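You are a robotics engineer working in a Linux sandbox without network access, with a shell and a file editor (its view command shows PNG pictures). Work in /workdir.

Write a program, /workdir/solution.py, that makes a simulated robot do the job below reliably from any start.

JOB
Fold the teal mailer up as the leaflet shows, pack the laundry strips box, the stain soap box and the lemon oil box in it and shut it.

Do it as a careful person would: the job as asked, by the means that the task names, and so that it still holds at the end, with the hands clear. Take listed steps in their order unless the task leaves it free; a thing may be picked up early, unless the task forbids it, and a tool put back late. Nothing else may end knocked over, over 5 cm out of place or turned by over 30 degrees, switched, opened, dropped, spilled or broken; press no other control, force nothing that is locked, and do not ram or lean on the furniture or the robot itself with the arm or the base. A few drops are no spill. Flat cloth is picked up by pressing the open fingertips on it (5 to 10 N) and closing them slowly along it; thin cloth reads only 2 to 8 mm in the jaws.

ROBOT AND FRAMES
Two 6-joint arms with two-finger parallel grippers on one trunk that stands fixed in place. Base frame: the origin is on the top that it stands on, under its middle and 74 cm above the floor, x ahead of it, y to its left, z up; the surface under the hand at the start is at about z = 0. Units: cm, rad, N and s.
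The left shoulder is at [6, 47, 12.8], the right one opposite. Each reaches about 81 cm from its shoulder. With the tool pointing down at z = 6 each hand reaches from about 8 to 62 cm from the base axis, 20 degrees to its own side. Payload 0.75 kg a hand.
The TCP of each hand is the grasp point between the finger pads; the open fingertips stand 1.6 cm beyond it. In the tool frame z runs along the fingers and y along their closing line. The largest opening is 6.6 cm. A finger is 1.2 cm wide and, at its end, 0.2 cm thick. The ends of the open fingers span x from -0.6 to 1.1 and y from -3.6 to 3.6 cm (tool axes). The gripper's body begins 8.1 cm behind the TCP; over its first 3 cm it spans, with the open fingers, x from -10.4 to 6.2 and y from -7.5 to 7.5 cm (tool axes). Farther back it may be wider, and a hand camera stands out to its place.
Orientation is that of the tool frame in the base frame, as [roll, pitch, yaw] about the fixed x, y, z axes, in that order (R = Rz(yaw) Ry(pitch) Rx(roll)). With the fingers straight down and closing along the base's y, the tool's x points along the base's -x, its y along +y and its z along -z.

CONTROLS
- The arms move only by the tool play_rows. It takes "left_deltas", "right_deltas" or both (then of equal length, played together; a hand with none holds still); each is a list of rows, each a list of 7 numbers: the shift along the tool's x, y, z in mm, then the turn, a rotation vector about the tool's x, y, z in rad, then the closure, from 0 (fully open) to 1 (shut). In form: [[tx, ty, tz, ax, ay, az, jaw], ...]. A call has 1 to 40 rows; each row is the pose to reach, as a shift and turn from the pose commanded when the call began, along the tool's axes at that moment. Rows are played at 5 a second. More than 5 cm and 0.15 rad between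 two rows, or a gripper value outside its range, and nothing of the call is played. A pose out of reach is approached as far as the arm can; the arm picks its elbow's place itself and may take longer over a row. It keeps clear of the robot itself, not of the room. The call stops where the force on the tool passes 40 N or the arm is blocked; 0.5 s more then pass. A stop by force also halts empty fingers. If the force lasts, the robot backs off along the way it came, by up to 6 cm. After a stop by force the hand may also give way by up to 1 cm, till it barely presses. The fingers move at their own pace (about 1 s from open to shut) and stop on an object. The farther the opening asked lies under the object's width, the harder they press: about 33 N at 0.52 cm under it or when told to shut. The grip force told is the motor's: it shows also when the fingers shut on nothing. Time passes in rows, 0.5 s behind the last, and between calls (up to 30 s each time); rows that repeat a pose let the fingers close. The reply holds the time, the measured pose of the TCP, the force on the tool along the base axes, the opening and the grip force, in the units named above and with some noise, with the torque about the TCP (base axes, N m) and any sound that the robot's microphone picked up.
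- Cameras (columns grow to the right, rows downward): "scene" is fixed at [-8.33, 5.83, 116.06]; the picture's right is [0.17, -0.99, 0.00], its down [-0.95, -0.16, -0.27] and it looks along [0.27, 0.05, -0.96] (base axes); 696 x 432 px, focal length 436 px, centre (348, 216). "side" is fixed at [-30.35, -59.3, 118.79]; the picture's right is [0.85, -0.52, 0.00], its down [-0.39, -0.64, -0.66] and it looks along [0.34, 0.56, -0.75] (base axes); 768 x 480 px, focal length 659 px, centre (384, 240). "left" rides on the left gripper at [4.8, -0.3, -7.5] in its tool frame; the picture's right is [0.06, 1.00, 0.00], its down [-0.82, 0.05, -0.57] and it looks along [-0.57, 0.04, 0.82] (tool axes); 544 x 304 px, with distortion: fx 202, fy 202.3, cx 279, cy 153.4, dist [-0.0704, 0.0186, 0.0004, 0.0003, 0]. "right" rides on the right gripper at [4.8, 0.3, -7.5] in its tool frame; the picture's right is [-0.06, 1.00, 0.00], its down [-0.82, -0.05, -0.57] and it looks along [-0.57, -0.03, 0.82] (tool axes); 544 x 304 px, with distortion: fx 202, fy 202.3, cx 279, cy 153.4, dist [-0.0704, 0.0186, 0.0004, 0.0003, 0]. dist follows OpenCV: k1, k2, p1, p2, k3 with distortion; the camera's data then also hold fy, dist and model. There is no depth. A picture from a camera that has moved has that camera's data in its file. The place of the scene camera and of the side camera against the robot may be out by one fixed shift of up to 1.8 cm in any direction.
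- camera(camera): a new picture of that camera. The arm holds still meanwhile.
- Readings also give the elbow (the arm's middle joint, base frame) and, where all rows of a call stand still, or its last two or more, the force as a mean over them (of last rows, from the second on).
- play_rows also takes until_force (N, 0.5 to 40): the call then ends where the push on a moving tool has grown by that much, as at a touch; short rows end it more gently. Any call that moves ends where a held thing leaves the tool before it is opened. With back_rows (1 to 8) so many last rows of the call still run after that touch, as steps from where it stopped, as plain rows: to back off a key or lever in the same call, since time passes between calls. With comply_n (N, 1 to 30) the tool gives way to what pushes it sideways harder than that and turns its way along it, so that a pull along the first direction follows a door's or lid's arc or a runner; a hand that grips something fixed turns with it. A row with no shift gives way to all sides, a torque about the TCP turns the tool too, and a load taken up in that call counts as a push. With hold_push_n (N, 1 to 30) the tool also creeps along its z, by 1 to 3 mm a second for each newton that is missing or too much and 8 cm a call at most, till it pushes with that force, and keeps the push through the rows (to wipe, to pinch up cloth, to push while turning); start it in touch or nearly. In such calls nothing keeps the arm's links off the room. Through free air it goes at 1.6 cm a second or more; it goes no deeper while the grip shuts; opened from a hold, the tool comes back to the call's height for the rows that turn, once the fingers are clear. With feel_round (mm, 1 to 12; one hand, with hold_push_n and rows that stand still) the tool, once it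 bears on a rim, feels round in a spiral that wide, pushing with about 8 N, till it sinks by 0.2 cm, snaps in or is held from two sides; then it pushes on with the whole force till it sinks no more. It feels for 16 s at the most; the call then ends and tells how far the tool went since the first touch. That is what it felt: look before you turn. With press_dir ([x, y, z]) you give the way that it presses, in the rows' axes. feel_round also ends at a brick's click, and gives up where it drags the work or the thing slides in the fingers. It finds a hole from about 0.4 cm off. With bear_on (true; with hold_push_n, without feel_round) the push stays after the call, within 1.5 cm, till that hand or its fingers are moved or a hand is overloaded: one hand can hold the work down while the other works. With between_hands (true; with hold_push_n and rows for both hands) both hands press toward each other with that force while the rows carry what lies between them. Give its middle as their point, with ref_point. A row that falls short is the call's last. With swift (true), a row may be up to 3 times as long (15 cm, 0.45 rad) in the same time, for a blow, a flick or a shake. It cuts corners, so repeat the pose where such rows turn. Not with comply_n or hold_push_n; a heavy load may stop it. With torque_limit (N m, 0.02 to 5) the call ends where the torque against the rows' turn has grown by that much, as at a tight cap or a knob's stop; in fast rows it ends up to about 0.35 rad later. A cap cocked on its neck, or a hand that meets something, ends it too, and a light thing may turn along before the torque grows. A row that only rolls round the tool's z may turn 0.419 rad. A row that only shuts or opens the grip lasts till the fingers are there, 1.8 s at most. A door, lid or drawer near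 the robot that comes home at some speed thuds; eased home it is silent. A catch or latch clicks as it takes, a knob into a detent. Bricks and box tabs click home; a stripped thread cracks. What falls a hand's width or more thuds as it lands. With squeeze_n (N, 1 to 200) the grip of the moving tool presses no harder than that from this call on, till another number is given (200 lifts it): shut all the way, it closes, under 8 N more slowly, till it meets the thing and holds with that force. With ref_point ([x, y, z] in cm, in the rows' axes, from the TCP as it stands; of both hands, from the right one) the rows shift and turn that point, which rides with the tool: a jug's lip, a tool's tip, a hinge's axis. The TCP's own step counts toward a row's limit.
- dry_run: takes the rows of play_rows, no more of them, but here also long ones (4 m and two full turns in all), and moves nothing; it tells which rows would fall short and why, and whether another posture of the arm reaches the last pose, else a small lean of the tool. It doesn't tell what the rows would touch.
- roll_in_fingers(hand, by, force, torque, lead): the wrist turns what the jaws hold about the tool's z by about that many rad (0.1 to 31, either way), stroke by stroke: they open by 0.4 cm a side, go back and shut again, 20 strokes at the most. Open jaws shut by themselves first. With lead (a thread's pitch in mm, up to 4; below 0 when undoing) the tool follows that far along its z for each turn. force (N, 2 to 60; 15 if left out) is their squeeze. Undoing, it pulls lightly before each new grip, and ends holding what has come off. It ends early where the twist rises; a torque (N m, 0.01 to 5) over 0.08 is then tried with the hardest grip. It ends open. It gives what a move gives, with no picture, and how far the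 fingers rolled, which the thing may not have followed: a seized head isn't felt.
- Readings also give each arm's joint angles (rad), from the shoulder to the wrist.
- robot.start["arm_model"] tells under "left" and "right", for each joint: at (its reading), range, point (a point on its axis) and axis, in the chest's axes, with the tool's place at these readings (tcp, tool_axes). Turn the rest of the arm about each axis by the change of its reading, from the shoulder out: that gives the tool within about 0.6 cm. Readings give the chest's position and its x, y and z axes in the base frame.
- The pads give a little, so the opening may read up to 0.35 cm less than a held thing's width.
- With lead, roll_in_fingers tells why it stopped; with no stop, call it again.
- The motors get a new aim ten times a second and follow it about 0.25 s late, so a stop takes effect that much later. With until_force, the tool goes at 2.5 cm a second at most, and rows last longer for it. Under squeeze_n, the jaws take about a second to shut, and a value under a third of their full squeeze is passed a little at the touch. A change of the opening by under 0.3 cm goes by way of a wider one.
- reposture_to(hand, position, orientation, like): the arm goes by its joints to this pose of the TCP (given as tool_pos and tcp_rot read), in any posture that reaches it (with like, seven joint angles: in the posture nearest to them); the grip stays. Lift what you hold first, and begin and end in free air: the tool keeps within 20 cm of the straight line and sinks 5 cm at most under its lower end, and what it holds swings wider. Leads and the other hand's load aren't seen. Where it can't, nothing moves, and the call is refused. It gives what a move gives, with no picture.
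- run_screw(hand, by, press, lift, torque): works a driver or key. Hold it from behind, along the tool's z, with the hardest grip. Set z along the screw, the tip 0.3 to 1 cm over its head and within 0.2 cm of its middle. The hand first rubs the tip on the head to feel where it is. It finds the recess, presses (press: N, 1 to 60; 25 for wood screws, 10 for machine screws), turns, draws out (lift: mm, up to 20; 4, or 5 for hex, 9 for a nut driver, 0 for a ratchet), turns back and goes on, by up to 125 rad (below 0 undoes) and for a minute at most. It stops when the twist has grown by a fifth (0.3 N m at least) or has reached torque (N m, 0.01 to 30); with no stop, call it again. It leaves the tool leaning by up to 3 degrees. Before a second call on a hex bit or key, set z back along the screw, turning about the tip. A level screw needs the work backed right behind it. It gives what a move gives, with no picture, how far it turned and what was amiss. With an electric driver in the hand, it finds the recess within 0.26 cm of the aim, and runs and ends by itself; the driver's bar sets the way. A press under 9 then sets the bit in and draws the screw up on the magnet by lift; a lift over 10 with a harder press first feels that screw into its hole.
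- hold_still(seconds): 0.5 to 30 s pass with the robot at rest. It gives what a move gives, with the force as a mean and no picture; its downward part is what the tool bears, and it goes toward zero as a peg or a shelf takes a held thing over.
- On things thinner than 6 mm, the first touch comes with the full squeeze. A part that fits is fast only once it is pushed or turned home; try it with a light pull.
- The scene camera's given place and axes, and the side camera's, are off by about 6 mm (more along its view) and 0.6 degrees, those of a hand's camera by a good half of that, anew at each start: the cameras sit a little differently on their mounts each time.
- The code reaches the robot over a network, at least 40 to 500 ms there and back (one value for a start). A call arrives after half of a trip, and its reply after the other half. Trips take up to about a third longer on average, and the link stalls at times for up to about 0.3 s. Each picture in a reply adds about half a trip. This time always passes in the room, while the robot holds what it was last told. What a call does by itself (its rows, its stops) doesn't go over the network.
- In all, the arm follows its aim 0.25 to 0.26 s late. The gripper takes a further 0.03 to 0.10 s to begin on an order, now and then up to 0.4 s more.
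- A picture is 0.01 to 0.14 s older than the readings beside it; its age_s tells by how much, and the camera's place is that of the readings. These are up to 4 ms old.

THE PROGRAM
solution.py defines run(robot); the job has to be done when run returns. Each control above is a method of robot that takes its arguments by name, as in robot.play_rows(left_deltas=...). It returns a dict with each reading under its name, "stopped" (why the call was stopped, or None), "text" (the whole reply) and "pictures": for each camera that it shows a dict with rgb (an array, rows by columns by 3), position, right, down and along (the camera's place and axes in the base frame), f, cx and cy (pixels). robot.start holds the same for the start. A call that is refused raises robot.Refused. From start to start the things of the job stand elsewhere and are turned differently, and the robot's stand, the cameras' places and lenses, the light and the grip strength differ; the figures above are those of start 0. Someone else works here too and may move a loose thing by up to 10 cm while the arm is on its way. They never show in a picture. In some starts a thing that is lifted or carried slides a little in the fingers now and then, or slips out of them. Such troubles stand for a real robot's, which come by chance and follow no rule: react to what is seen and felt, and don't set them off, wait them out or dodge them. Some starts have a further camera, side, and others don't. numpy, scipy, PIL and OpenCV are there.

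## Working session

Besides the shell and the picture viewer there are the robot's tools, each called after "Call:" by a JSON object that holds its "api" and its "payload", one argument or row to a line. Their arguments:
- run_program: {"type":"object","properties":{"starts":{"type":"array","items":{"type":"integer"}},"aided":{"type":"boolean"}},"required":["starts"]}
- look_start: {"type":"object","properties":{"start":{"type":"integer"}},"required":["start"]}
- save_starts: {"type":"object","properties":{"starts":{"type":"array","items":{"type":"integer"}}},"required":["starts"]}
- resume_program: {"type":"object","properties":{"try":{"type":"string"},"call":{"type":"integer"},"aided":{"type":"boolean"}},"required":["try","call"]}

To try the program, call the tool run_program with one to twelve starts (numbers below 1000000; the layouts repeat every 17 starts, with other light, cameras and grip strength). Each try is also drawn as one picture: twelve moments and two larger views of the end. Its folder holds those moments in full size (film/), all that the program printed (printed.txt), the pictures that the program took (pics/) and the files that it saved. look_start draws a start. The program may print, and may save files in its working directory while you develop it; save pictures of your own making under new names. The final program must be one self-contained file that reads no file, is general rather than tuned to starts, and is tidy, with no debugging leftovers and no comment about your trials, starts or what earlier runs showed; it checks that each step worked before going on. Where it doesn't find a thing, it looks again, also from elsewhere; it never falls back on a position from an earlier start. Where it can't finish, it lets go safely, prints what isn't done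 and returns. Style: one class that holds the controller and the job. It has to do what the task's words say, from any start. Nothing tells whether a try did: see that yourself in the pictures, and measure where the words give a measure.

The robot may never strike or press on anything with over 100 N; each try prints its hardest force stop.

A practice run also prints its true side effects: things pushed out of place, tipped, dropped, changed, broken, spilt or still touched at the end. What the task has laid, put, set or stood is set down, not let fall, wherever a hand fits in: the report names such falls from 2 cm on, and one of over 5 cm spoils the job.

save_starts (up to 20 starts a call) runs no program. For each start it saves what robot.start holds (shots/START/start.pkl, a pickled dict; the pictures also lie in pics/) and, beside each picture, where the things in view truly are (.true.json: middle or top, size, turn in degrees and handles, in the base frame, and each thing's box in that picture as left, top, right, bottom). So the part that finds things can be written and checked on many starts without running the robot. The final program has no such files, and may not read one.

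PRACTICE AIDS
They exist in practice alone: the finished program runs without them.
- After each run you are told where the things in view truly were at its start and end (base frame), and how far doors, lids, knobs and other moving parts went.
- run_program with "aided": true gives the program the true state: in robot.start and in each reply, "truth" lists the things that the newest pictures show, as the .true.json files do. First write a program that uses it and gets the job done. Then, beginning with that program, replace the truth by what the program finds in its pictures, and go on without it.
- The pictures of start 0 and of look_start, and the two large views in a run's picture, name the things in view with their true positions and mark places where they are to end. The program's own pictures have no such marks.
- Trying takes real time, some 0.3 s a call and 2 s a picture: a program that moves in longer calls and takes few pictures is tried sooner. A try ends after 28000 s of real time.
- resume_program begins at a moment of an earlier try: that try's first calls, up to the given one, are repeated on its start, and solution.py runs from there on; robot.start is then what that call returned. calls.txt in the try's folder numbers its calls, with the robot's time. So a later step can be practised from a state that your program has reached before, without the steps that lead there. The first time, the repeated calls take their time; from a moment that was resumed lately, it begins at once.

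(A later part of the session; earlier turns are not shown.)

```bash
cd /workdir && sed -n 941,1400p dev/job.py
```

```text
            if length((self.place - place) * (1, 1, .3)) < 1.5:
                matches, misfit = self.fit(views, reaches, learn=True)
                if matches > 400 and misfit < .8:
                    self.note_bare_table(views)
                    return
            self.errors, self.certainty = before
        raise RuntimeError('the cameras could not be calibrated on the blank')

    def note_bare_table(self, views):
        """Keeps for each view where it shows nothing but the table and the flat blank, and where it is black."""
        for view in views:
            hue = cv2.GaussianBlur(view['hue'], (0, 0), 1.2)
            bare = (length(hue) < .055) & (view['light'] > .4)
            blank = self.pixels(view, placed(CARD, self.place))
            blank = np.int32(blank[blank[:, 0] > -990])
            if len(blank):
                over_blank = cv2.fillConvexPoly(np.zeros(bare.shape, np.uint8), cv2.convexHull(blank), 1) > 0
                bare |= ndimage.binary_dilation((view['teal'] > .22) & over_blank, iterations=4)
            black = ndimage.binary_dilation((view['light'] < .7) & ~view['warm'], iterations=4)
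            self.survey_views.append(({key: view[key] for key in ('camera', 'picture', 'read')},
                                      ndimage.binary_erosion(bare, iterations=2), black))

    def map_room(self, trusted=True):
        """Carves the free space out of the room along the lines of sight to the bare table.

        An untrusted map rests on one picture; what is black in it, as the arms are, counts as low.
        """
        cells, free = ROOM_POINTS, np.zeros(ROOM_CELLS, bool)
        for (view, bare, black), level in product(self.survey_views, range(ROOM_CELLS[2])):
            pixels = self.pixels(view, cells[:, :, level], self.camera_stand(view, self.errors))
            low_thing = not trusted and level * CELL > 10
            free[..., level] |= self.sample(bare | black if low_thing else bare, pixels, 0) > 0
        height = ndimage.median_filter((np.cumsum(free, 2) == 0).sum(2), 3)
        low = self.ahead * (cells[..., 0, 0] - 6) < -8                   # the floor beside the table
        for box in self.boxes.values():
            low |= length(cells[..., 0, :2] - box[:2]) < 11
        solid = np.arange(ROOM_CELLS[2]) < np.where(low, np.minimum(height, 3), height)[..., None]
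        solid |= length(cells[..., :2] + MAST_LEAN * np.maximum(cells[..., 2:] - 10, 0)) < 3.5
        for x, y, radius in FEET:
            solid |= (length(cells[..., :2] - (x, y)) < radius) & (cells[..., 2] < 7)
        self.room = CELL * (ndimage.distance_transform_edt(~solid) - ndimage.distance_transform_edt(solid)
                            + solid - .5)

    # --------------------------------------------------------------------------- finding the boxes

    @staticmethod
    def box_layer(view, name):
        """Above 0 where the picture has the box's colour, the more so the surer."""
        red, blue = np.moveaxis(view['hue'], -1, 0)
        return {'laundry strips': np.minimum((blue - .33) / .06, (-red - .17) / .06),
                'lemon oil': np.minimum((-blue - .4) / .15, (view['light'] - .45) / .1),
                'stain soap': np.minimum.reduce([(blue - red - .1) / .04, (red + .3) / .06,
                                                 (.2 - blue) / .04, (view['light'] - .75) / .15])}[name]

    def find_box(self, name, view, centre, span, step, floors, leniencies=(0, 1.5, -1)):
        """Best match of the box's top within `span` of `centre`: (x, y, yaw, top), and its score.

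        Shadows change the colours, so they are judged more and less leniently.
        """
        size, layer = BOXES[name].size, self.box_layer(view, name)
        band, half = max(.45, 2 * step), int(8 / step)
        grid = np.stack(np.meshgrid(*[np.arange(-int(span / step) - half, int(span / step) + half + 1) * step] * 2), -1)
        stamp = np.stack(np.meshgrid(*[np.arange(-half, half + 1) * step] * 2), -1)
        lettering = cv2.getStructuringElement(cv2.MORPH_ELLIPSE, (int(.8 / step) * 2 + 1,) * 2)

        @cache
        def kernel(yaw):
            beyond = (abs(stamp @ turn(UP, yaw)[:2, :2]) - size[:2] / 2).max(-1)
            inner = np.clip(-beyond / step, 0, 1) * (.15 + np.exp(-(beyond / band) ** 2))
            outer = np.clip(beyond / step, 0, 1) * np.exp(-(beyond / band) ** 2)
            return np.float32(inner / inner.sum() - outer / outer.sum()) / 2

        def search(floor, leniency):
            def match(yaw):
                _, score, _, (column, row) = cv2.minMaxLoc(cv2.matchTemplate(seen, kernel(yaw), cv2.TM_CCORR))
                return score, (*points[row + half, column + half, :2], yaw, floor + size[2])

            points = np.dstack([grid + centre[:2], np.full(grid.shape[:2], floor + size[2])])
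            seen = np.float32(self.sample(np.clip(layer + leniency, -1, 1), self.pixels(view, points)))
            seen[self.ahead * (points[..., 0] - 6) < -13] = -1               # the floor beside the table
            seen = cv2.morphologyEx(seen, cv2.MORPH_CLOSE, lettering)
            rough = max(map(match, range(0, 180, 6)))[1][2]
            return max(map(match, rough + np.arange(-4, 4.1, .5)))

        score, box = max(starmap(search, product(floors, leniencies)))
        return vec(*box), score

    # --------------------------------------------------------- choosing where and how to do a step

    def way(self, side, stages, card, dislike=0., first=8):
        """One way to do a step with the hand on that side, rated by its gap from `card` and the table.

        Its first stage is the pose at which the hand waits. Spheres before `first` may touch the card.
        """
        poses = dense(sum(stages, []), 3, 12)
        spheres = hand_spheres(*poses)
        gaps = np.minimum(card.query(spheres)[0], spheres[..., 2] + .6) - HAND_RADII
        return Way(self.hand_at[side], stages, poses, spheres, .7 + gaps[:, first:].min() / 2, dislike)

    def reach(self, way, places):
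        """How comfortably a way can be run with the mailer at each of these places: 1 is ample."""
        points, rotations, _ = way.poses
        slack = np.concatenate([
            inverse(way.hand, placed(points, part), turn(UP, part[:, 2])[:, None] @ rotations)[1].min(-1).max(0)
            for part in np.array_split(places, len(places) // 400 + 1)])
        comfort = np.minimum(slack / 12, way.margin)
        good = comfort > -.5
        room = self.least_room(way.spheres.reshape(-1, 3), places[good], np.tile(HAND_RADII, len(points)))
        comfort[good] = np.minimum(comfort[good], .3 + room / 4)
        return comfort

    def swept(self, way, place, back=0):
        """Centres of the arm's spheres all along a way, or along its way out if drawn `back`."""
        path = self.on_table([moved(pose, back=back) for pose in sum(way.stages, [])], place)
        return arm_spheres(way.hand, self.posture(way.hand, path)[0], dense(path)[2])[::2]

    def make_room(self, way, *paths):
        """Parks the other hand clear of a way, and of further paths in the base frame."""
        coming = [self.swept(way, self.place, back) for back in (0, 8)]
        coming += [arm_spheres(way.hand, self.posture(way.hand, path)[0], WIDE) for path in paths]
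        self.park(OTHER[way.hand], np.concatenate(coming))

    def plan(self, works, holds, shape, reluctance, missed=()):
        """The best place for the mailer (None for where it is), working way and holding way.

        The flat blank can only be dragged, not turned, and has to lie where it can be gripped later.
        `missed` holds places to which it could not be slid.
        """
        flat = self.angle['front'] < 12
        yaws = [self.place[2]] if flat else -90 * self.ahead + np.arange(-45, 46, 15)
        places = vec(self.place, *product(6 + self.ahead * np.arange(10, 42, 2.5), np.arange(-35, 36, 2.5), yaws))
        free = self.least_room(np.unique(np.rint(shape / CELL), axis=0) * CELL, places)
        keep = np.r_[True, free[1:] > min(0, free.max() - 2)]
        places, free = places[keep], free[keep]
        cost = np.r_[0, reluctance + .01 * length(wrap(places[1:] - self.place) * (1, 1, .2))]
        for place in self.failed_at:
            cost += .27 * (length(wrap(places - place) * (1, 1, .5)) < 10)
        for place in missed:
            cost[1:] += length(wrap(places[1:] - place) * (1, 1, .7)) < 10
        limit = np.minimum(1, .5 + free / 5)
        if flat:
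            limit = np.minimum(limit, .1 + np.max([self.reach(way, places) for way in self.grips(20)], axis=0))
        comfort = np.minimum([self.reach(way, places) for way in works], limit)[:, None]
        cost = cost + vec(*(way.dislike for way in works))[:, None, None]
        if holds:
            apart = [[gap_between(work.spheres, hold.spheres, HAND_RADII) / 2 if work.hand != hold.hand else -9
                      for hold in holds] for work in works]
            comfort = np.minimum(np.minimum(comfort, [self.reach(way, places) for way in holds]),
                                 np.array(apart)[..., None])
            cost = cost + vec(*(way.dislike for way in holds))[:, None]
        best, card = (-np.inf,), cKDTree(shape)
        for rank in np.argsort((cost - comfort).ravel())[:200]:
            work, hold, place = choice = np.unravel_index(rank, comfort.shape)
            if comfort[choice] - cost[choice] < best[0] + .03:
                break
            ways = [works[work]] + holds[hold:hold + 1]
            arms = [self.swept(way, places[place]) for way in ways]
            forearms = (np.concatenate(arms)[:, -5:] - places[place] * (1, 1, 0)) @ turn(UP, places[place, 2])
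            exact = min(comfort[choice], (card.query(forearms)[0].min() - ARM_RADII[-1]) / 2,
                        gap_between(*arms, ARM_RADII) / 2 if holds else 1)
            best = max(best, (exact - cost[choice], exact, place, ways), key=lambda option: option[0])
        _, exact, place, ways = best
        if exact < -.3:
            raise RuntimeError('the hands have no room for it')
        return places[place] if place else None, ways, exact

    def arrange(self, make):
        """Slides the mailer to where a step can be done. `make` gives the ways and the card's shape."""
        missed = []
        for slides in range(8):
            station, ways, _ = self.plan(*make(), .3 + .1 * slides, missed)
            if station is None:
                return ways
            before = self.place
            self.slide(station)
            if length(wrap(self.place - before) * (1, 1, .35)) < min(3, length(wrap(self.place - station) * (1, 1, .35))):
                missed.append(station)
        raise InterruptedError('the mailer does not stay where it is put')

    def set_up(self, make, push=8):
        """Readies the mailer and both hands for a step and takes hold, if with a push; gives the chosen ways."""
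        work, *holds = ways = self.arrange(make)
        for way in ways:
            self.make_room(way)
        for way in ways[::-1]:
            self.approach(way.hand, self.on_table(sum(way.stages, [])))
        self.glance()
        for hold in holds if push else ():
            self.take_hold(hold, push)
        self.engaged.append(work.hand)
        return ways

    def take_hold(self, way, push):
        """Runs the second stage, pinches if the third is a pinch, and runs the third bearing down."""
        _, reach, bear = way.stages[:3]
        self.engaged.append(way.hand)
        self.work(way.hand, reach, step=2)
        if bear[0][2] < reach[-1][2]:
            self.pinch(way.hand)
            self.work(way.hand, bear, push=push, step=.5)
        else:
            self.bear_down(way.hand, bear[-1], push)

    def bear_down(self, hand, touch, push):
        """Sets the fingertips down, then presses; tells how far above that pose they met the card."""
        self.work(hand, [moved(touch, .2 * UP)], step=.3)
        if self.reading[hand + '_force'][2] < 15:
            self.work(hand, [moved(touch, -.15 * UP)], step=.2)
            self.work(hand, [touch], push=push / 2)
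        rise = UP * np.clip(forward(hand, self.joints(hand))[0][2] - touch[0][2], -.6, .6)
        self.work(hand, [moved(touch, rise)], push=push)
        return rise

    def pinch(self, hand):
        self.jaws(hand, 0)
        if self.width(hand) < .08:
            raise InterruptedError('the fingers closed on nothing')

    # -------------------------------------------------------------------- ways to hold the mailer

    def presses(self, spots, shape, trailing=None):
        """Ways to press on flat card with the shut fingertips; `spots` holds (side, u, v).

        Fingers that drag the card lean toward the azimuth `trailing`, or friction wedges the soft arm.
        """
        ways, card = [], cKDTree(shape[shape[:, 2] > 1.2])
        for (side, u, v), lean, roll in product(spots, (0, 15, 30, 45), range(0, 360, 45)):
            azimuths = 90 - side * vec(90, 40, 140) if trailing is None else [trailing]
            for azimuth in azimuths[:3 if lean else 1]:
                touch = vec(u, v, 2 * MID), tool(-slope(azimuth, 90 - lean), slope(roll, 0)), 0.
                ways.append(self.way(side, [[moved(touch, UP, back=10)], [moved(touch, UP)], [touch]], card,
                                     lean / 400 if trailing is None else abs(lean - 32) / 40, 2))
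        return sorted(ways, key=lambda way: way.dislike - min(way.margin, 1))[:160]

    def pinches(self, side, pose, card, onward=(), dislike=0., last=()):
        """The way to pinch card at this pose and go on from there, with a last stage for later."""
        stages = [[moved(pose, back=8, opening=3.5)], [moved(pose, opening=3.5)], [pose, *onward], list(last)]
        return self.way(side, stages, card, dislike, 4)

    @staticmethod
    def scoop(at, front):
        """Stages that get the fingers round the front wall, even a low one, and the angle it then has."""
        entry = max(front, 46)
        edge = on_wall(front, FRONT_WALL) - np.interp(front, (30, 46), (.4, 0)) * outside(entry)
        depth = min(2.8, (edge[1] - 1.55) / sin(entry))
        return [[at(edge + 6 * along(entry) + (0, 2), entry, 3.2)],
                [at(edge + 1.5 * along(entry), entry, 3.2), at(edge - depth * along(entry), entry, 3.2),
                 at(on_wall(entry, 4.1), entry, np.interp(front, (30, 46), (1, 3.2)))]], entry

    def front_holds(self, sides, across, front, lowered=92, slants=(20, 0, 35)):
        """Ways to pinch the front wall; a raised one is held at `lowered` and left upright at the end."""
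        card, ways = cKDTree(self.card(without=['front', *product(['front ear'], SIDES)])), []
        for side, flip, slant in product(sides, SIDES, slants):
            at = partial(section(vec(side * across, -HALF_V, 0), V, flip), slant=side * slant)
            stages, entry = self.scoop(at, front)
            first, held, last = (at(on_wall(angle, 4.1), angle)
                                 for angle in ((entry, lowered, 92) if entry > 70 else [entry] * 3))
            ways.append(self.way(side, stages + [[first, held], [last]], card, abs(slant - 20) / 400, 4))
        return ways

    def wall_holds(self, sides, coming=({},)):
        """Ways to pinch a finished side wall from above, clear of the card at the `coming` hinge angles."""
        ways = []
        for side, flip, (v, slant) in product(sides, SIDES, ((-1.3, 25), (.5, 45), (-2, 10))):
            card = cKDTree(np.concatenate([self.card(angles, product(FINISHED, [side])) for angles in coming]))
            pose = section(vec(side * 9.95, v, 0), -side * U, flip)
            ways.append(self.pinches(side, pose(vec(0, 4.2), 90, slant=-side * slant), card))
        return ways

    def grips(self, front):
        """Ways to take the mailer firmly, so that it can be slid and turned."""
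        if self.latched:
            return self.wall_holds(self.latched)
        return [way for across in (2.5, -2.5, 6, -5)
                for way in self.front_holds(SIDES, across, front, slants=(20, 0, 35, -28))]

    def ear_holds(self, side):
        """Ways to pinch a back ear, to stand the back wall upright with it, and to ease it off again."""
        card, ways = cKDTree(self.card(without=[('back ear', side)])), []
        for lean, flip in product((45, 30), SIDES):
            flat = (vec(side * 10.1, HALF_V + 4.2, MID + 3.4), tool(-slope(90, lean), -flip * UP), 0.)
            grip, *onward = (swung(flat, PANELS['back'][1], U, angle)
                             for angle in (*np.linspace(self.angle['back'], 82, 5), 90.5, 87, 83.5))
            ways.append(self.pinches(side, grip, card, onward[:-3], (45 - lean) / 150 + (flip < 0) / 10, onward[-3:]))
        return ways

    # ------------------------------------------------------------------------- sliding the mailer

    def route(self, goal, turning):
        """Places from the present one to the goal, along which the card keeps off everything else."""
        outline = self.card()[:len(EDGE)][EDGE_IS_CUT]

        def rated(stops):
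            places = np.concatenate([np.linspace(a, b, int(length((b - a) * (1, 1, .35)) / 1.2) + 2)[1:]
                                     for a, b in zip(stops, stops[1:])])
            points = placed(outline, places)
            by_robot = (length(points[..., None, :2] - FEET[:, :2]) < FEET[:, 2] + 5).any(-1)
            crowding = np.maximum(3.2 - self.room_at(points), 0) ** 2 * np.where(by_robot, .2, 3)
            return crowding.max(-1).sum() + length(np.diff(stops, axis=0) * (1, 1, .35)).sum(), stops, places

        best = rated(np.linspace(self.place, self.place + wrap(goal - self.place) * (1, 1, turning), 4))
        for spread in np.geomspace(1.5, .15, 250):
            shares = np.r_[0, self.random.uniform(0, 1, 2), 0]
            change = np.outer(shares, spread * self.random.normal(0, (6, 6, 16 * turning)))
            best = min(best, rated(best[1] + change), key=lambda option: option[0])
        return np.r_[[self.place], best[2]]

    def farthest(self, ways, route):
        """The way of holding that gets farthest along a route, and that part of the route."""
        def rated(way):
            ends = [self.on_table([way.stages[0][0], way.stages[2][0]], place) for place in route]
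            points, rotations = (np.array([[pose[part] for pose in end] for end in ends]) for part in (0, 1))
            slack = inverse(way.hand, points.swapaxes(0, 1), rotations.swapaxes(0, 1))[1].min(1)
            comfort = np.minimum(np.minimum.accumulate(slack, -1).max(0) / 12, self.reach(way, route))
            comfort = np.minimum.accumulate(np.minimum(comfort, 1))
            worth = np.where(comfort > .1, np.linspace(0, 2, len(route)), -9) + comfort - way.dislike
            return worth.max(), way, route[:np.argmax(worth) + 1]

        return max(map(rated, ways), key=lambda option: option[0])[1:]

    def slide(self, goal):
        """Slides the mailer toward the goal, as far as one hold of it allows, and looks where it is."""
        route, push = [], 0
        if self.angle['front'] > 12:
            way, route = self.farthest(self.grips(self.angle['front']), self.route(goal, True))
        if len(route) < 2 and not self.latched:
            spots = [(side, u, v) for side in SIDES for u, v in ((0, 2), (6 * side, 2), (-6 * side, 2), (0, 19))]
            spots = [spot for spot in spots if spot[2] < HALF_V or self.angle['back'] < 5]
            heading = atan2(*self.unplaced(goal)[1::-1])
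            (way, route), push = self.farthest(self.presses(spots, self.card(), heading), self.route(goal, False)), 9
        if len(route) < 2:
            raise RuntimeError('neither hand can slide the mailer')
        path = self.on_table(sum(way.stages, []))
        path += [self.on_table(way.stages[2][-1:], place)[0] for place in route[1:]]
        joints = self.posture(way.hand, path + [moved(path[-1], back=8)])[0]
        self.park(OTHER[way.hand], arm_spheres(way.hand, joints, WIDE))
        self.approach(way.hand, path)
        self.glance()
        self.take_hold(way, push)
        point, rotation, opening = self.pose(way.hand)
        grip = [(self.unplaced(point), turn(UP, -self.place[2]) @ rotation, opening)]
        route = route + np.linspace(self.place - route[0], np.zeros(3), len(route))
        path = [self.on_table(grip, place)[0] for place in route]
        try:
            friction = .5 * push * unit(np.gradient([pose[0] for pose in path], axis=0))
            self.follow(way.hand, path, push, thrust=friction)
        finally:
            point, rotation = forward(way.hand, self.joints(way.hand))[:2]
            misses = [length(pose[0] - point) + 5 * abs(pose[1] - rotation).max() for pose in path]
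            self.place = route[np.argmin(misses)]
        self.follow(way.hand, [moved(self.pose(way.hand), (point - self.pose(way.hand)[0]) * (1, 1, 0))], push / 2)
        self.withdraw(way.hand)
        self.look()

    # -------------------------------------------------------------------------------- the folding

    def pursue(self, step, done, *unsure, tries=6, roam=True):
        """Repeats a step until the pictures show that it has taken, elsewhere too if it may `roam`."""
        self.failed_at = []
        for attempt in range(tries):
            try:
                step(attempt)
                self.let_go()
                self.look(*unsure)
            except self.snags as snag:
                print(f'Starting the step afresh: {snag}')
                self.let_go()
                self.look_again(*unsure)
            if done():
                self.failed_at = []
                return
            self.failed_at += [self.place] * roam
        raise RuntimeError(f'it did not take in {tries} tries')

    def survey(self):
        """Finds the blank, learns the robot's errors and the free room, and pulls the blank into the open."""
        self.scene_eye = self.find_blank()['stand'][0]
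        self.ahead = 1 if sin(self.place[2]) < 0 else -1
        self.note_bare_table([self.shoot('scene')])
        self.map_room(trusted=False)
        self.calibrate(3, (2.5, 1.8, 1.2, .7, .5))
        self.map_room()
        self.hand_at = dict(zip(SIDES, ('right', 'left')[::self.ahead]))
        self.pursue(lambda _: self.arrange(self.prising), lambda: self.plan(*self.prising(), .8)[0] is None)
        self.calibrate(4, (1.5, 1, .7, .5))
        view = self.shoot('scene')
        for name in BOXES:
            self.spot(name, [view], True)
        self.map_room()
        self.look()

    def prising(self):
        """Ways to pinch the flat front wall between its edge and its face and to tip it up.

        At first the hand leans, so that only its outer finger comes down, on the table beside the edge.
        """
        card, ways = self.card(), []
        tree = cKDTree(card)
        for side, u, flip in product(SIDES, (3, -3), SIDES):
            down = section(vec(u, -HALF_V, 0), V, flip)(vec(-FRONT_WALL - .6, 0), 85, WIDE, 1)
            arc = [swung(down, PANELS['front'][1], U, -angle) for angle in range(0, 61, 12)]
            ways.append(self.way(side, [[moved(down, 9 * UP)], [down], arc], tree))
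        return ways, [], card

    def bear(self, hand, path, push):
        """Runs a path pressing down; gives the push to ask for next, so that about 28 N are truly felt."""
        self.work(hand, path, push=push)
        return np.clip(push + .7 * (28 - self.reading[hand + '_force'][2]), 16, 42)

    def span_front(self, hand, down, squeeze):
        """Pinches the flat front wall with the inner finger close to the crease, where it hinders least.

        The outer finger nudges the edge; then the hand rocks on it till the wrist feels the inner one bear.
        Gives the pose of the pinch and its push.
        """
        def torque():
            return self.reading[hand + '_wrist_torque'] @ slope(self.place[2], 0)

        self.work(hand, [moved(down, .7 * UP)], step=2)
        pose = moved(down, self.bear_down(hand, down, 4))
        self.work(hand, [moved(pose, .05 * UP), moved(pose, (0, 1.3, .05))], step=.2)
        pose = moved(pose, V * (self.unplaced(forward(hand, self.joints(hand))[0]) - pose[0]))
        push = self.bear(hand, [pose], self.bear(hand, [pose], 20))
        toe, leaning = pose[0] + WIDE / 2 * vec(0, *outside(85)), torque()
        for tilt in np.arange(1, 6, .3):
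            grip = swung(pose, toe, U, -tilt)
            push = self.bear(hand, [grip], push)
            if torque() > leaning + .9:
                break
        self.jaws(hand, 5, squeeze)
        if self.width(hand) < 6:
            raise InterruptedError('the front wall was not pinched')
        return moved(grip, opening=5.), push

    def prise_front(self):
        """The flat blank offers no grip until its front wall stands off the table."""
        def step(attempt):
            (hand, (_, (down,), _), *_), = self.set_up(self.prising)
            grip, push = self.span_front(hand, down, (23, 27, 20, 30)[attempt % 4])
            hinge = vec(0, grip[0][1] - self.width(hand) / 2 + FRONT_WALL, MID)
            arc = [swung(grip, hinge, U, -angle) for angle in (1, 2, 3, 4.5, *range(6, 58, 3))]
            for first, last in pairwise((0, 2, 4, 6, 8, 10, 13, 17, 22)):
                push = self.bear(hand, arc[first:last], push)
                if self.width(hand) < 5.1 and last < 13:
                    raise InterruptedError('the front wall slipped from the fingers')
            self.work(hand, [moved(pose, .1 * UP) for pose in arc[:11:-1]])
            self.angle['front'] = 23.
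            self.jaws(hand, WIDE)

        self.pursue(step, lambda: self.angle['front'] > 12, self.between('front', 0, 50), tries=8)

    def swinging(self):
        """Ways to swing the base up over the held lid by its front wall, which creases the back wall."""
        hinge, swings = PANELS['back'][1], np.linspace(0, 130, 24)
        bends = np.interp(swings, (0, 60, 95, 130), (max(self.angle['front'], 46), 20, -10, -30))
        flat = self.card({'back': 0})
        clouds = [flat]
        for swing, bend in zip(swings[::2], bends[::2]):
            moving = self.card({'front': bend}, ['back', 'lid', 'tuck', *product(('wing', 'back ear'), SIDES)])
            clouds.append(hinge + (moving - hinge) @ turn(U, swing))
```

```bash
cd /workdir && sed -n 1401,1875p dev/job.py
```

```text
        shape, tree, ways = np.concatenate(clouds), cKDTree(flat), []
        for side, u, flip, slant in product(SIDES, (2.5, -2.5, 5, -5), SIDES, (0, 15, 30, -15, -30)):
            at = partial(section(vec(u, -HALF_V, 0), V, flip), slant=side * slant)
            stages, entry = self.scoop(at, self.angle['front'])
            ways.append(self.way(side, stages + [
                [swung(at(on_wall(bend, 4.1), bend), hinge, U, -swing) for swing, bend in zip(swings, bends)],
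                [at(on_wall(angle, 4.1), angle) for angle in np.linspace(entry, 128, 18)]], tree,
                abs(slant) / 300 + abs(u) / 25))
        return ways, self.presses([(side, 5 * side, v) for side in SIDES for v in (19, 23)], shape), shape

    def raise_back(self):
        def step(_):
            ajar = self.angle['back'] > 8            # pressing the lid down would then tip the base up
            (hand, (_, scoop, swing, fold), *_), hold = self.set_up(self.swinging, 0 if ajar else 12)
            self.work(hand, scoop)
            self.pinch(hand)
            if ajar:
                self.take_hold(hold, 12)
            self.work(hand, swing + swing[:11:-1])
            self.withdraw(hold.hand, 16)
            self.angle['back'], self.known['lid'] = 50., 2.
            self.work(hand, swing[12::-1] + fold + fold[:4:-1])
            self.angle['front'] = 63.

        self.pursue(step, lambda: self.angle['back'] > 35, self.between('back', 0, 75), self.between('front', 0, 90))

    def flattening(self, top):
        """Ways to push the front wall far inward with shut fingers, while the other hand holds the base."""
        first, card, ways = self.angle['front'] - 22, self.card(), []
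        tree = cKDTree(self.card(without=['front', *product(['front ear'], SIDES)]))
        for side, slant in product(SIDES, (20, 10)):
            pose = section(vec(side * 2.2, -HALF_V, 0), V, -side)
            arc = [pose(on_wall(angle, np.interp(angle, (90, 125), (4.8, 5.6)), .3), np.clip(angle - 30, 48, 85),
                        slant=side * slant) for angle in np.r_[np.linspace(first, 132, 14), np.linspace(135, top, 18)]]
            ways.append(self.way(side, [[moved(arc[0], (0, -3, 7))], [moved(arc[0], -2 * V)], arc], tree,
                                 (20 - slant) / 200))
        shape = np.concatenate([card] + [self.card({'front': angle}) for angle in (90, 120, 150)])
        return ways, self.presses([(side, 7 * side, 2.8) for side in SIDES], shape), card

    def raise_front(self):
        """Card springs back, so the wall is folded far over until it rests upright."""
        def step(attempt):
            (hand, (_, near, arc), *_), _ = self.set_up(lambda: self.flattening(174 + 3 * (attempt % 2)), 16)
            self.work(hand, near + arc)
            self.work(hand, arc[:13:-3] + arc[13:3:-1] + [moved(arc[4], (0, -2, 2))])
            self.angle['front'] = 85.

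        self.pursue(step, lambda: self.angle['front'] > 83, self.between('front', 40, 105),
                    *(self.between(('front ear', side), -55, 15) for side in SIDES))

    def sweeping(self, end, side, top):
        """Ways to sweep a corner ear round its crease with shut fingers."""
        sign, wall = (1, self.angle['back']) if end == 'back' else (-1, min(self.angle['front'], 78))
        up, inward = vec(0, sign * cos(wall), sin(wall)), vec(0, -sign * sin(wall), cos(wall))
        centre = vec(side * EAR_HINGE, sign * HALF_V, MID) + 3.2 * up
        card, ways = cKDTree(self.card(without=[(end + ' ear', side)])), []
        for flip in SIDES:
            arc = []
            for angle in np.linspace(-25 if end == 'back' else -65, top, 23):
                if end == 'back':
                    fingers = -slope(90 - side * (90 + np.interp(angle, (45, top), (-5, 65))),
                                     np.interp(angle, (10, 65, top), (38, 60, 52)))
                    camera = -UP
                else:
                    fingers = vec(-.2 * side, np.interp(angle, (60, top), (.35, 0)), -1)
                    camera = vec(.3 * side, 1, 0)
                arc.append((centre + 4.2 * (side * cos(angle) * U + sin(angle) * inward),
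                            tool(fingers, flip * camera), 0.))
            away = [*arc[:-9:-1], moved(arc[-8], 3 * side * U), moved(arc[-8], (6 * side, 0, 3))]
            ways.append(self.way(side, [[moved(arc[0], 3 * UP, back=7)], [moved(arc[0], back=4)] + arc + away],
                                 card, (flip < 0) / 10))
        if -side in self.latched:
            return ways, self.wall_holds([-side]), self.card()
        return ways, self.front_holds([-side], 7, self.angle['front'], 92 if sign > 0 else wall), self.card()

    def fold_ear(self, end, side):
        ear = end + ' ear', side

        def step(attempt):
            work, hold = self.set_up(lambda: self.sweeping(end, side, 170 + 3 * min(attempt, 3)))
            self.work(work.hand, work.stages[1], step=1.2)
            self.work(hold.hand, hold.stages[-1][-1:])
            self.angle[ear] = 83.

        self.pursue(step, lambda: self.angle[ear] > 68, self.between(ear, -55, 110))

    def rolling(self, side):
        """Ways to raise a side wall and to roll its inner wall over the ears, down to the slots.

        A wall that is still straight is raised from below; one that has a roof is straddled.
        """
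        pose = section(vec(side * HALF_U, -1.3, 0), -side * U, side)
        walls = list(product(('outer', 'top', 'inner'), [side]))
        raised, bent = self.angle[walls[0]], self.angle[walls[1]] + self.angle[walls[2]]

        def lifting(outer):
            rolled = np.interp(outer, (15, 40), (0, 10))
            steep = max(outer + rolled, 64)
            point = (on_inner_wall(outer, rolled / 2, rolled, INNER_WALL) + .25 * outside(steep)
                     - np.interp(outer, (15, 45, 88), (2.6, 2.8, 4.2)) * along(steep))
            return pose(point, 40, np.interp(outer, (45, 88), (0, 5.5)), -1)

        def straddling(outer, rolled):
            point = .17 * outside(outer + rolled) + on_inner_wall(
                outer, np.interp(rolled, (12, 110, 150, 165, 180), (6, 104, 100, 85, 65)), rolled,
                np.interp(rolled, (30, 100, 125, 150), (2.5, 3.8, 3.8, 5.7)))
            across = point - np.minimum(on_wall(outer, 5.75, .2), (np.inf, point[1]))
            elevation = max(40, atan2(*across))
            return pose(point, elevation, max(length(across), 5.5 * (rolled <= 50)), -1,
                        -side * np.interp(elevation, (40, 65), (0, 25)))

        if bent < 55:
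            rise = [lifting(outer) for outer in np.linspace(max(24, raised - 8), 88, 16)]
            stages, bent = [[moved(rise[0], (4 * side, 0, 5))], [moved(rise[0], 3.5 * side * U), rise[0]]], 12
        else:
            rise = [straddling(outer, bent) for outer in np.linspace(raised, 90, 10)]
            wide = moved(rise[0], opening=WIDE)
            stages = [[moved(wide, back=8)], [wide]]
        stages += [rise, [straddling(90, rolled) for rolled in np.linspace(bent, 180, int(31 - bent / 6))]]
        holds = self.wall_holds([-side]) if -side in self.latched else self.ear_holds(-side)
        return ([self.way(side, stages, cKDTree(self.card({'back': 91}, walls)))], holds,
                np.r_[self.card(), self.card({'back': 91})])

    def fold_side(self, side):
        """Tilts the mailer to get a finger under the side, rolls it in and drags its tabs home."""
        walls = list(product(('outer', 'top', 'inner'), [side]))
        finished = {(name, side): angle for name, angle in FINISHED.items()}

        def step(attempt):
            for end in ('back', 'front') if self.angle[walls[0]] < 20 else ():
                if self.angle[end + ' ear', side] < 62:
                    self.fold_ear(end, side)
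            (hand, (_, under, rise, roll), *_), hold = self.set_up(lambda: self.rolling(side), 6)
            self.angle['back'] = max(self.angle['back'], 80)
            self.glance()
            held = self.pose(hold.hand)
            pivot, axis = placed(vec(-side * 10.4, 0, 0)[None], self.place)[0], turn(UP, self.place[2]) @ V
            tilts = [swung(held, pivot, axis, -side * tilt) for tilt in range(0, 13, 2)]
            if self.angle[walls[0]] < 25:
                self.follow(hold.hand, tilts, 6)
                self.work(hand, under)
                self.follow(hold.hand, tilts[::-1], 6)
            else:
                self.work(hand, under)
            self.clicked = False
            self.work(hand, rise)
            if hold.stages[3]:
                self.work(hold.hand, hold.stages[3][:1], push=6)
            self.work(hand, roll)
            for squeeze, easing in ((8, 0), (11, 0), (14, 0), (11, 1), (14, 2)):
                if self.clicked:
                    break
                if easing and hold.stages[3]:        # the back wall may be jamming the inner wall's edge
                    self.work(hold.hand, [hold.stages[3][easing]], push=6)
                self.work(hand, [moved(roll[-1], (.5 + squeeze / 20) * UP, opening=1.3)], step=.4)
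                self.jaws(hand, 0, squeeze=squeeze)
                self.work(hand, [moved(roll[-1], -.3 * UP, opening=0.)], push=1.4 * squeeze, step=.2)
            self.work(hand, [moved(roll[-1], opening=1.4)])
            self.jaws(hand, 3)
            self.angle.update(finished)

        loose = [dict(zip(walls, angles)) for angles in product(range(0, 91, 6), (5, 36, 50, 80), (0, 20, 45, 66))]
        self.pursue(step, lambda: self.clicked and self.angle[walls[0]] > 80, [dict(zip(walls, FINISHED.values()))] + loose,
                    self.between('back', 40, 96))
        self.latched.append(side)
        self.known.update(finished)
        self.angle.update(finished)

    def on_lid(self, angle, pose, pushed=0.):
        """A pose on the lid of the flat blank, carried along to where the lid is at this angle.

        The back wall has some play, which is taken up as far as the lid is `pushed` forward (0 to 1).
        """
        angles = {**self.angle, 'lid': angle, 'back': pushed * 91 + (1 - pushed) * self.angle['back']}
        rotation, shift = (part[NAMES.index('lid')] for part in panel_frames(angles))
        return rotation @ pose[0] + shift, rotation @ pose[1], pose[2]

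    @staticmethod
    def leaning():
        """Options for the upright back wall and lid, which work on the flaps bends forward."""
        return [{'back': back, 'lid': lid} for back, lid in product(range(83, 92, 2), range(0, 19, 2))]

    def twisting(self, top):
        """Ways to pinch the tuck flap from the side and to twist it over its crease."""
        card, ways, hinge = cKDTree(self.card(without=['tuck'])), [], PANELS['tuck'][1]
        for side, flip in product(SIDES, SIDES):
            flat = hinge + (5.8 * side, 3.3, 0), tool(vec(-side * cos(40), -sin(40), 0), flip * V), 0.
            grip, *arc = (self.on_lid(self.angle['lid'], swung(flat, hinge, U, angle))
                          for angle in np.linspace(self.angle['tuck'], top, 19))
            ways.append(self.pinches(side, grip, card, arc, (flip < 0) / 10))
        return ways, self.wall_holds(SIDES, [{'tuck': angle} for angle in np.linspace(0, top, 10)]), self.card()

    def crease_tuck(self):
        def step(attempt):
            work, _ = self.set_up(lambda: self.twisting(130 + 5 * min(attempt, 4)))
            _, near, arc, _ = work.stages
            self.work(work.hand, near, step=2)
            self.pinch(work.hand)
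            self.work(work.hand, arc, push=4)
            self.work(work.hand, arc[:9:-1])
            self.angle['tuck'] = 65.

        del self.known['lid']
        self.pursue(step, lambda: self.angle['tuck'] > 55, self.between('tuck', -10, 95), self.leaning())

    def clamping(self, side):
        """Ways to fold a wing flat against the lid, with one finger behind the lid.

        A flat wing is pushed from behind, and at first the lid gives way with it.
        """
        pose, arc = section(vec(side * WING_HINGE, LID_HINGE + 6, 0), -side * U, side), []
        flat = self.angle['wing', side] < 40
        for angle in np.linspace(-20, 180, 26):
            point = on_wall(angle, np.interp(angle, (45, 90, 150), (4.3, 4, 4.2)), .17)
            elevation = np.interp(angle, (10, 80), (-40, 0))
            opening = max(np.interp(angle, (20, 80, 115, 165), (0, WIDE, 6.2, 0)), (point[1] + .02) / cos(elevation))
            arc.append(self.on_lid(self.angle['lid'] + flat * np.interp(angle, (0, 25, 60, 90), (0, 4, 3, 0)),
                                   pose(point, elevation, opening, -1, 20 * side), flat * np.clip(angle / 15, 0, 1)))
        card = self.card(without=[('wing', side)])
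        way = self.way(side, [[moved(arc[0], back=7)], arc], cKDTree(card))
        return [way], self.wall_holds([-side]), self.card()

    def crease_wing(self, side):
        """Clamped for a moment, a wing springs back to where it clears both the side wall and the boxes."""
        clamped = False

        def step(_):
            nonlocal clamped
            (hand, (_, arc), *_), _ = self.set_up(lambda: self.clamping(side), 10)
            self.work(hand, arc[:-4])
            self.work(hand, arc[-4:] + arc[-1:] * 3)
            clamped = self.width(hand) > .55
            self.jaws(hand, WIDE)
            self.angle['wing', side] = 94. if clamped else 15.

        self.pursue(step, lambda: clamped and self.angle['wing', side] > 80, self.between(('wing', side), -10, 115),
                    self.between('tuck', 35, 85), self.leaning())

    def closing(self, top=122):
        """Ways to straddle the edge between lid and tuck flap, to bend the flap in and to bring the lid down.

        The fingers bear far from the edge, so that the flap's spring doesn't push the mailer away.
        A lid whose flap is behind the front wall already is only pressed down.
        """
        lid, tuck, card, ways = self.angle['lid'], self.angle['tuck'], self.card(), []
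        tree = cKDTree(self.card(without=['lid', 'tuck', *product(['wing'], SIDES)]))
        for side, flip, slant in product(SIDES, SIDES, (20, 8)):
            pose = section(vec(0, TUCK_HINGE, 0), -V, flip)

            def at(lid, tuck, share=0):
                """The hand tips over on the lid until, at a share of 1, it is off the flap."""
                on_lid = vec(np.interp(tuck, (50, 90, 120), (2, 3.7, 5.7)), -.02)
                across = on_lid - on_wall(tuck, 4.3, .17)
                return self.on_lid(lid, pose(on_lid, (1 - share) * atan2(*-across) - share * 88,
                                             min(WIDE, length(across) + 3 * share), 1, -side * slant),
                                   np.interp(lid, (70, 88), (0, 1)))

            wide, bent = moved(at(lid, tuck), opening=WIDE), np.interp(lid, (0, 55), (10, 52))
            if lid < 61:
                lower = ([wide] + [at(*angles) for angles in np.linspace((lid, tuck), (bent, top), 10)]
                         + [at(angle, top) for angle in np.linspace(bent, 68, 14)]
                         + [at(68 + 9 * share, top, share) for share in np.linspace(0, 1, 8)])
            else:
                lower = [at(angle, top, 1) for angle in np.linspace(min(lid - 8, 70), 77, 5)]
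            stages = [[moved(lower[0], back=8)], lower + [at(angle, top, 1) for angle in np.linspace(77, 92, 6)]]
            ways.append(self.way(side, stages, tree, (20 - slant) / 100 + (flip != side) / 10))
        return ways, [], card

    def shut_lid(self):
        """The lid is drawn forward, where the flap grips the front wall best, and held while its crease sets."""
        down = False

        def step(attempt):
            nonlocal down
            down = False
            (hand, (_, lower), *_), = self.set_up(self.closing)
            self.work(hand, lower)
            for push in (14, 20, 26):
                if not down:
                    self.work(hand, [lower[-1], moved(lower[-1], -.4 * V)], push=push, step=.2)
                    down = forward(hand, self.joints(hand))[0][2] < self.pose(hand)[0][2] + .85
            self.call('hold_still', seconds=min(8 + 8 * attempt, 30) if down else 1)
            self.follow(hand, [moved(self.pose(hand), 2 * UP)], step=.3)
            self.angle.update({'back': 89., 'lid': 92. if down else 76., 'tuck': 88. if down else 100.})

        ajar = [{'back': 89., 'lid': lid, 'tuck': tuck} for lid, tuck in product(range(0, 62, 4), range(20, 80, 8))]
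        tucked = [{'back': back, 'lid': tip - back, 'tuck': np.interp(tip - back, (68, 80, 95), (103, 97, 85))}
                  for back, tip in product((87.5, 91), range(152, 183, 3))]
        self.pursue(step, lambda: down and self.angle['back'] + self.angle['lid'] > 171, ajar + tucked, roam=False)

    # -------------------------------------------------------------------------------- the packing

    def spot(self, name, views, anywhere):
        """Looks for a box near where it was last seen, or all over the table; tells whether it shows."""
        centre, span = (vec(6 + 24 * self.ahead, 0), 45) if anywhere else (self.boxes[name], 13)
        box, score = max((self.find_box(name, view, centre, span, .4, [BOARD_TOP], [0]) for view in views),
                         key=lambda option: option[1])
        if score > .5:
            self.boxes[name] = box
        return score > .5

    def seek(self, name):
        """Looks for a box with all cameras, from new places too while it doesn't show."""
        for attempt in range(8):
            if attempt:
                target = np.r_[self.boxes.get(name, next(iter(self.boxes.values()), self.place))[:2], 0]
                hand = HANDS[(int(target[1] < 0) + (attempt in (3, 6))) % 2]
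                postures = self.random.choice(self.viewpoints(hand, target, (30, 40), (55, 75))[0], 6)
                self.transit(hand, postures[np.argmin(length(postures - self.aim[hand]))], WIDE)
            views = [self.shoot(camera) for camera in ('scene', *HANDS)]
            if (name in self.boxes and self.spot(name, views, False)
                    or (attempt > 1 or name not in self.boxes) and self.spot(name, views, True)):
                return self.boxes[name]
        raise RuntimeError('the box was not found')

    @staticmethod
    def box_grip(name, x, y, yaw, floor, slant):
        """Pose that holds a box across its width, with the camera toward `yaw`."""
        return vec(x, y, floor + BOXES[name].grip), tool(slope(yaw, slant - 90), slope(yaw, 0)), 0.

    def pick_paths(self, name, slant):
        """Hovering and gripping pose over a box, both ways round."""
        (x, y, yaw, top), size = self.boxes[name], BOXES[name].size
        return [[moved(self.box_grip(name, x, y, yaw + half, top - size[2], slant), rise * UP,
                       opening=min(WIDE, size[1] + 2.2)) for rise in (10, 0)] for half in (0, 180)]

    def pick_path(self, hand, name, slant):
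        """The easier way round to pick a box, and its slack."""
        return max(((path, self.posture(hand, path)[1]) for path in self.pick_paths(name, slant)),
                   key=lambda option: option[1])

    def pick(self, hand, name, slant):
        """Comes down on a box, following it with the hand's camera, and grips it; gives the grip's pose."""
        self.approach(hand, self.pick_path(hand, name, slant)[0])
        self.engaged.append(hand)
        for looks in range(5):
            guess = self.boxes[name]
            box, score = self.find_box(name, self.shoot(hand), guess, 3, .12, (0, BOARD_TOP))
            if score < .5:
                raise InterruptedError('the box does not show under the hand')
            self.boxes[name] = box
            grip = min((path[1] for path in self.pick_paths(name, slant)),
                       key=lambda pose: abs(pose[1] - self.pose(hand)[1]).sum())
            if looks and length((box - guess)[:2]) < .5:
                break
            self.follow(hand, [moved(grip, 4 * UP)], step=2)
        self.follow(hand, [moved(grip, 2.5 * UP), grip], step=.8)
        if forward(hand, self.joints(hand))[0][2] > grip[0][2] + .55:
            raise InterruptedError('a finger came down on something')
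        self.jaws(hand, 0, squeeze=20)
        if not self.holds(hand, name):
            raise InterruptedError('the box is not square in the fingers')
        return moved(grip, opening=0.)

    def holds(self, hand, name):
        return self.opening[hand] < .1 and abs(self.width(hand) - BOXES[name].size[1] + .15) < .4

    def in_mailer(self, box):
        """A box's u, v and its turn from the mailer's v axis."""
        u, v, _ = self.unplaced(box[:3])
        return vec(u, v, (box[2] - self.place[2]) % 180 - 90)

    def vacancy(self, name):
        """Where across the mailer a box goes, and the height of what it is to lie on."""
        def gap(u):
            return min((abs(u - at) - BOXES[other].size[:2] @ abs(vec(sin(yaw), cos(yaw))) / 2
                        for other, (at, _, yaw) in self.packed.items()), default=np.inf) - box.size[1] / 2

        box = BOXES[name]
        u = box.u if box.lean else max(np.arange(-2, 2, .1), key=gap)
        return u, 2 * MID + (1.7 if gap(u) < .15 else 0)

    def berth(self, name, slant, v=BOX_V):
        """Path down into the mailer; the outer boxes lean so that the hand keeps off the side walls."""
        (u, floor), box = self.vacancy(name), BOXES[name]
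        level = self.box_grip(name, u, v, 90, floor + .05, slant)
        down = swung(level, vec(u - np.sign(box.lean) * box.size[1] / 2, 0, floor), V, -box.lean)
        return [[moved(level, (-u / 3, -2, 10.5))], [moved(down, (0, -.8, 8)), moved(down, 2.5 * UP)], [down]]

    def placing(self, name):
        """Ways to set a box down in the mailer with a grip that can also pick it."""
        card, ways = self.card(), []
        for side, slant in product(SIDES, (15, 28)):
            stages = [[moved(pose, opening=BOXES[name].size[1]) for pose in stage] for stage in self.berth(name, slant)]
            own, other = (length((self.boxes[name][:3] - SHOULDER[self.hand_at[at]])[:2]) for at in (side, -side))
            way = self.way(side, stages, cKDTree(card), np.clip((own - other) / 30, 0, .7))
            ways.append(way._replace(margin=min(way.margin, self.pick_path(way.hand, name, slant)[1] / 12)))
        return ways, [], card

    def carry(self, hand, name, slant):
        """Takes the gripped box to the mailer, sees how it sits in the fingers by then, and sets it down."""
        box, (u, floor) = BOXES[name], self.vacancy(name)
        self.approach(hand, self.on_table(sum(self.berth(name, slant), [])))
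        self.glance()
        tip = forward(hand, self.joints(hand))[0]
        held, score = self.find_box(name, self.shoot(hand), tip, 2, .12, tip[2] - box.grip - vec(0, .3, .6))
        aside, slid, askew = self.in_mailer(held) - self.unplaced(tip) * (1, 1, 0)
        slid *= score > .5 and abs(aside) < .8 and abs(askew) < 15
        (over,), near, down = self.berth(name, slant, BOX_V - slid)
        self.work(hand, near, fragile=True)
        self.work(hand, down, step=.5, fragile=True)
        self.jaws(hand, box.size[1] + (.8 if box.lean else .25))
        self.boxes[name] = np.r_[placed(vec(u, BOX_V, 0)[None], self.place)[0, :2], self.place[2] + 90, floor]
        self.work(hand, [moved(pose, opening=self.opening[hand]) for pose in near[::-1]] + [moved(over, opening=WIDE)])
        self.engaged.remove(hand)
        self.glance()
        lying, score = self.find_box(name, self.shoot(hand), self.boxes[name], 3, .12, [floor])
        if score > .4:
            self.packed[name] = self.in_mailer(lying)

    def put_back(self, hand, name, grip):
        """After a mishap: lowers the box to where it was picked, or notes where it left the fingers."""
        self.reposture(hand, self.joints(hand))
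        point, rotation, _ = self.pose(hand)
        if self.holds(hand, name):
            self.follow(hand, [(np.maximum(point, (-np.inf, -np.inf, 11)), rotation, 0.)], fragile=True)
            self.approach(hand, [moved(grip, 10 * UP), grip])
            self.follow(hand, [grip], step=.8, fragile=True)
        else:
            self.boxes[name][:2] = point[:2]

    def pack(self, name):
        room = self.room

        def step(_):
            box = self.seek(name)
            if (abs(self.in_mailer(box)[:2]) < (HALF_U, HALF_V)).all():
                self.packed[name] = self.in_mailer(box)
                return
            self.room = np.minimum(room, length(ROOM_POINTS - (*box[:2], 0)) - 6)
            way, = self.arrange(lambda: self.placing(name))
            self.room = room
            hand, slant = way.hand, 90 + np.degrees(np.arcsin(way.stages[0][0][1][2, 2]))
            self.make_room(way, self.pick_path(hand, name, slant)[0])
            grip = self.pick(hand, name, slant)
            try:
                self.follow(hand, [moved(grip, 10 * UP)], fragile=True)
                self.carry(hand, name, slant)
            except self.snags:
                self.put_back(hand, name, grip)
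                raise

        self.pursue(step, lambda: name in self.packed, tries=8)
        self.room = room

    # ------------------------------------------------------------------------------ the whole job

    def steps(self):
        names = {1: 'right', -1: 'left'}
        return [('find the blank and pull it into the open', self.survey),
                ('lift the front wall off the table', self.prise_front),
                ('raise the back wall', self.raise_back),
                ('raise the front wall', self.raise_front),
                *((f'fold in the {names[side]} {end} ear', partial(self.fold_ear, end, side))
                  for side in SIDES for end in ('back', 'front')),
                *((f'fold the {names[side]} side wall', partial(self.fold_side, side)) for side in SIDES),
                *((f'pack the {name} box', partial(self.pack, name)) for name in BOXES),
                ('fold the tuck flap', self.crease_tuck),
                *((f'fold the {names[side]} wing', partial(self.crease_wing, side)) for side in SIDES),
                ('shut the lid', self.shut_lid)]

    def run(self):
        steps = self.steps()
        for number, (_, step) in enumerate(steps):
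            try:
                step()
            except (RuntimeError, *self.snags) as failure:
                self.let_go()
                print(f'Stopped, since {failure}. Not done:', '; '.join(what for what, _ in steps[number:]))
                return
        print('The mailer is folded, packed and shut.')


def run(robot):
    MailerJob(robot).run()
```

```bash
cd /workdir && cp dev/job.py solution.py && python -m py_compile solution.py && grep -c "truth\|open(" solution.py; md5sum solution.py; ls runs | grep -E "start1(0[4-9]|1[0-5])$"
```

```text
0
f061602d8a2886b4e8fc39c8060f39d7  solution.py
```

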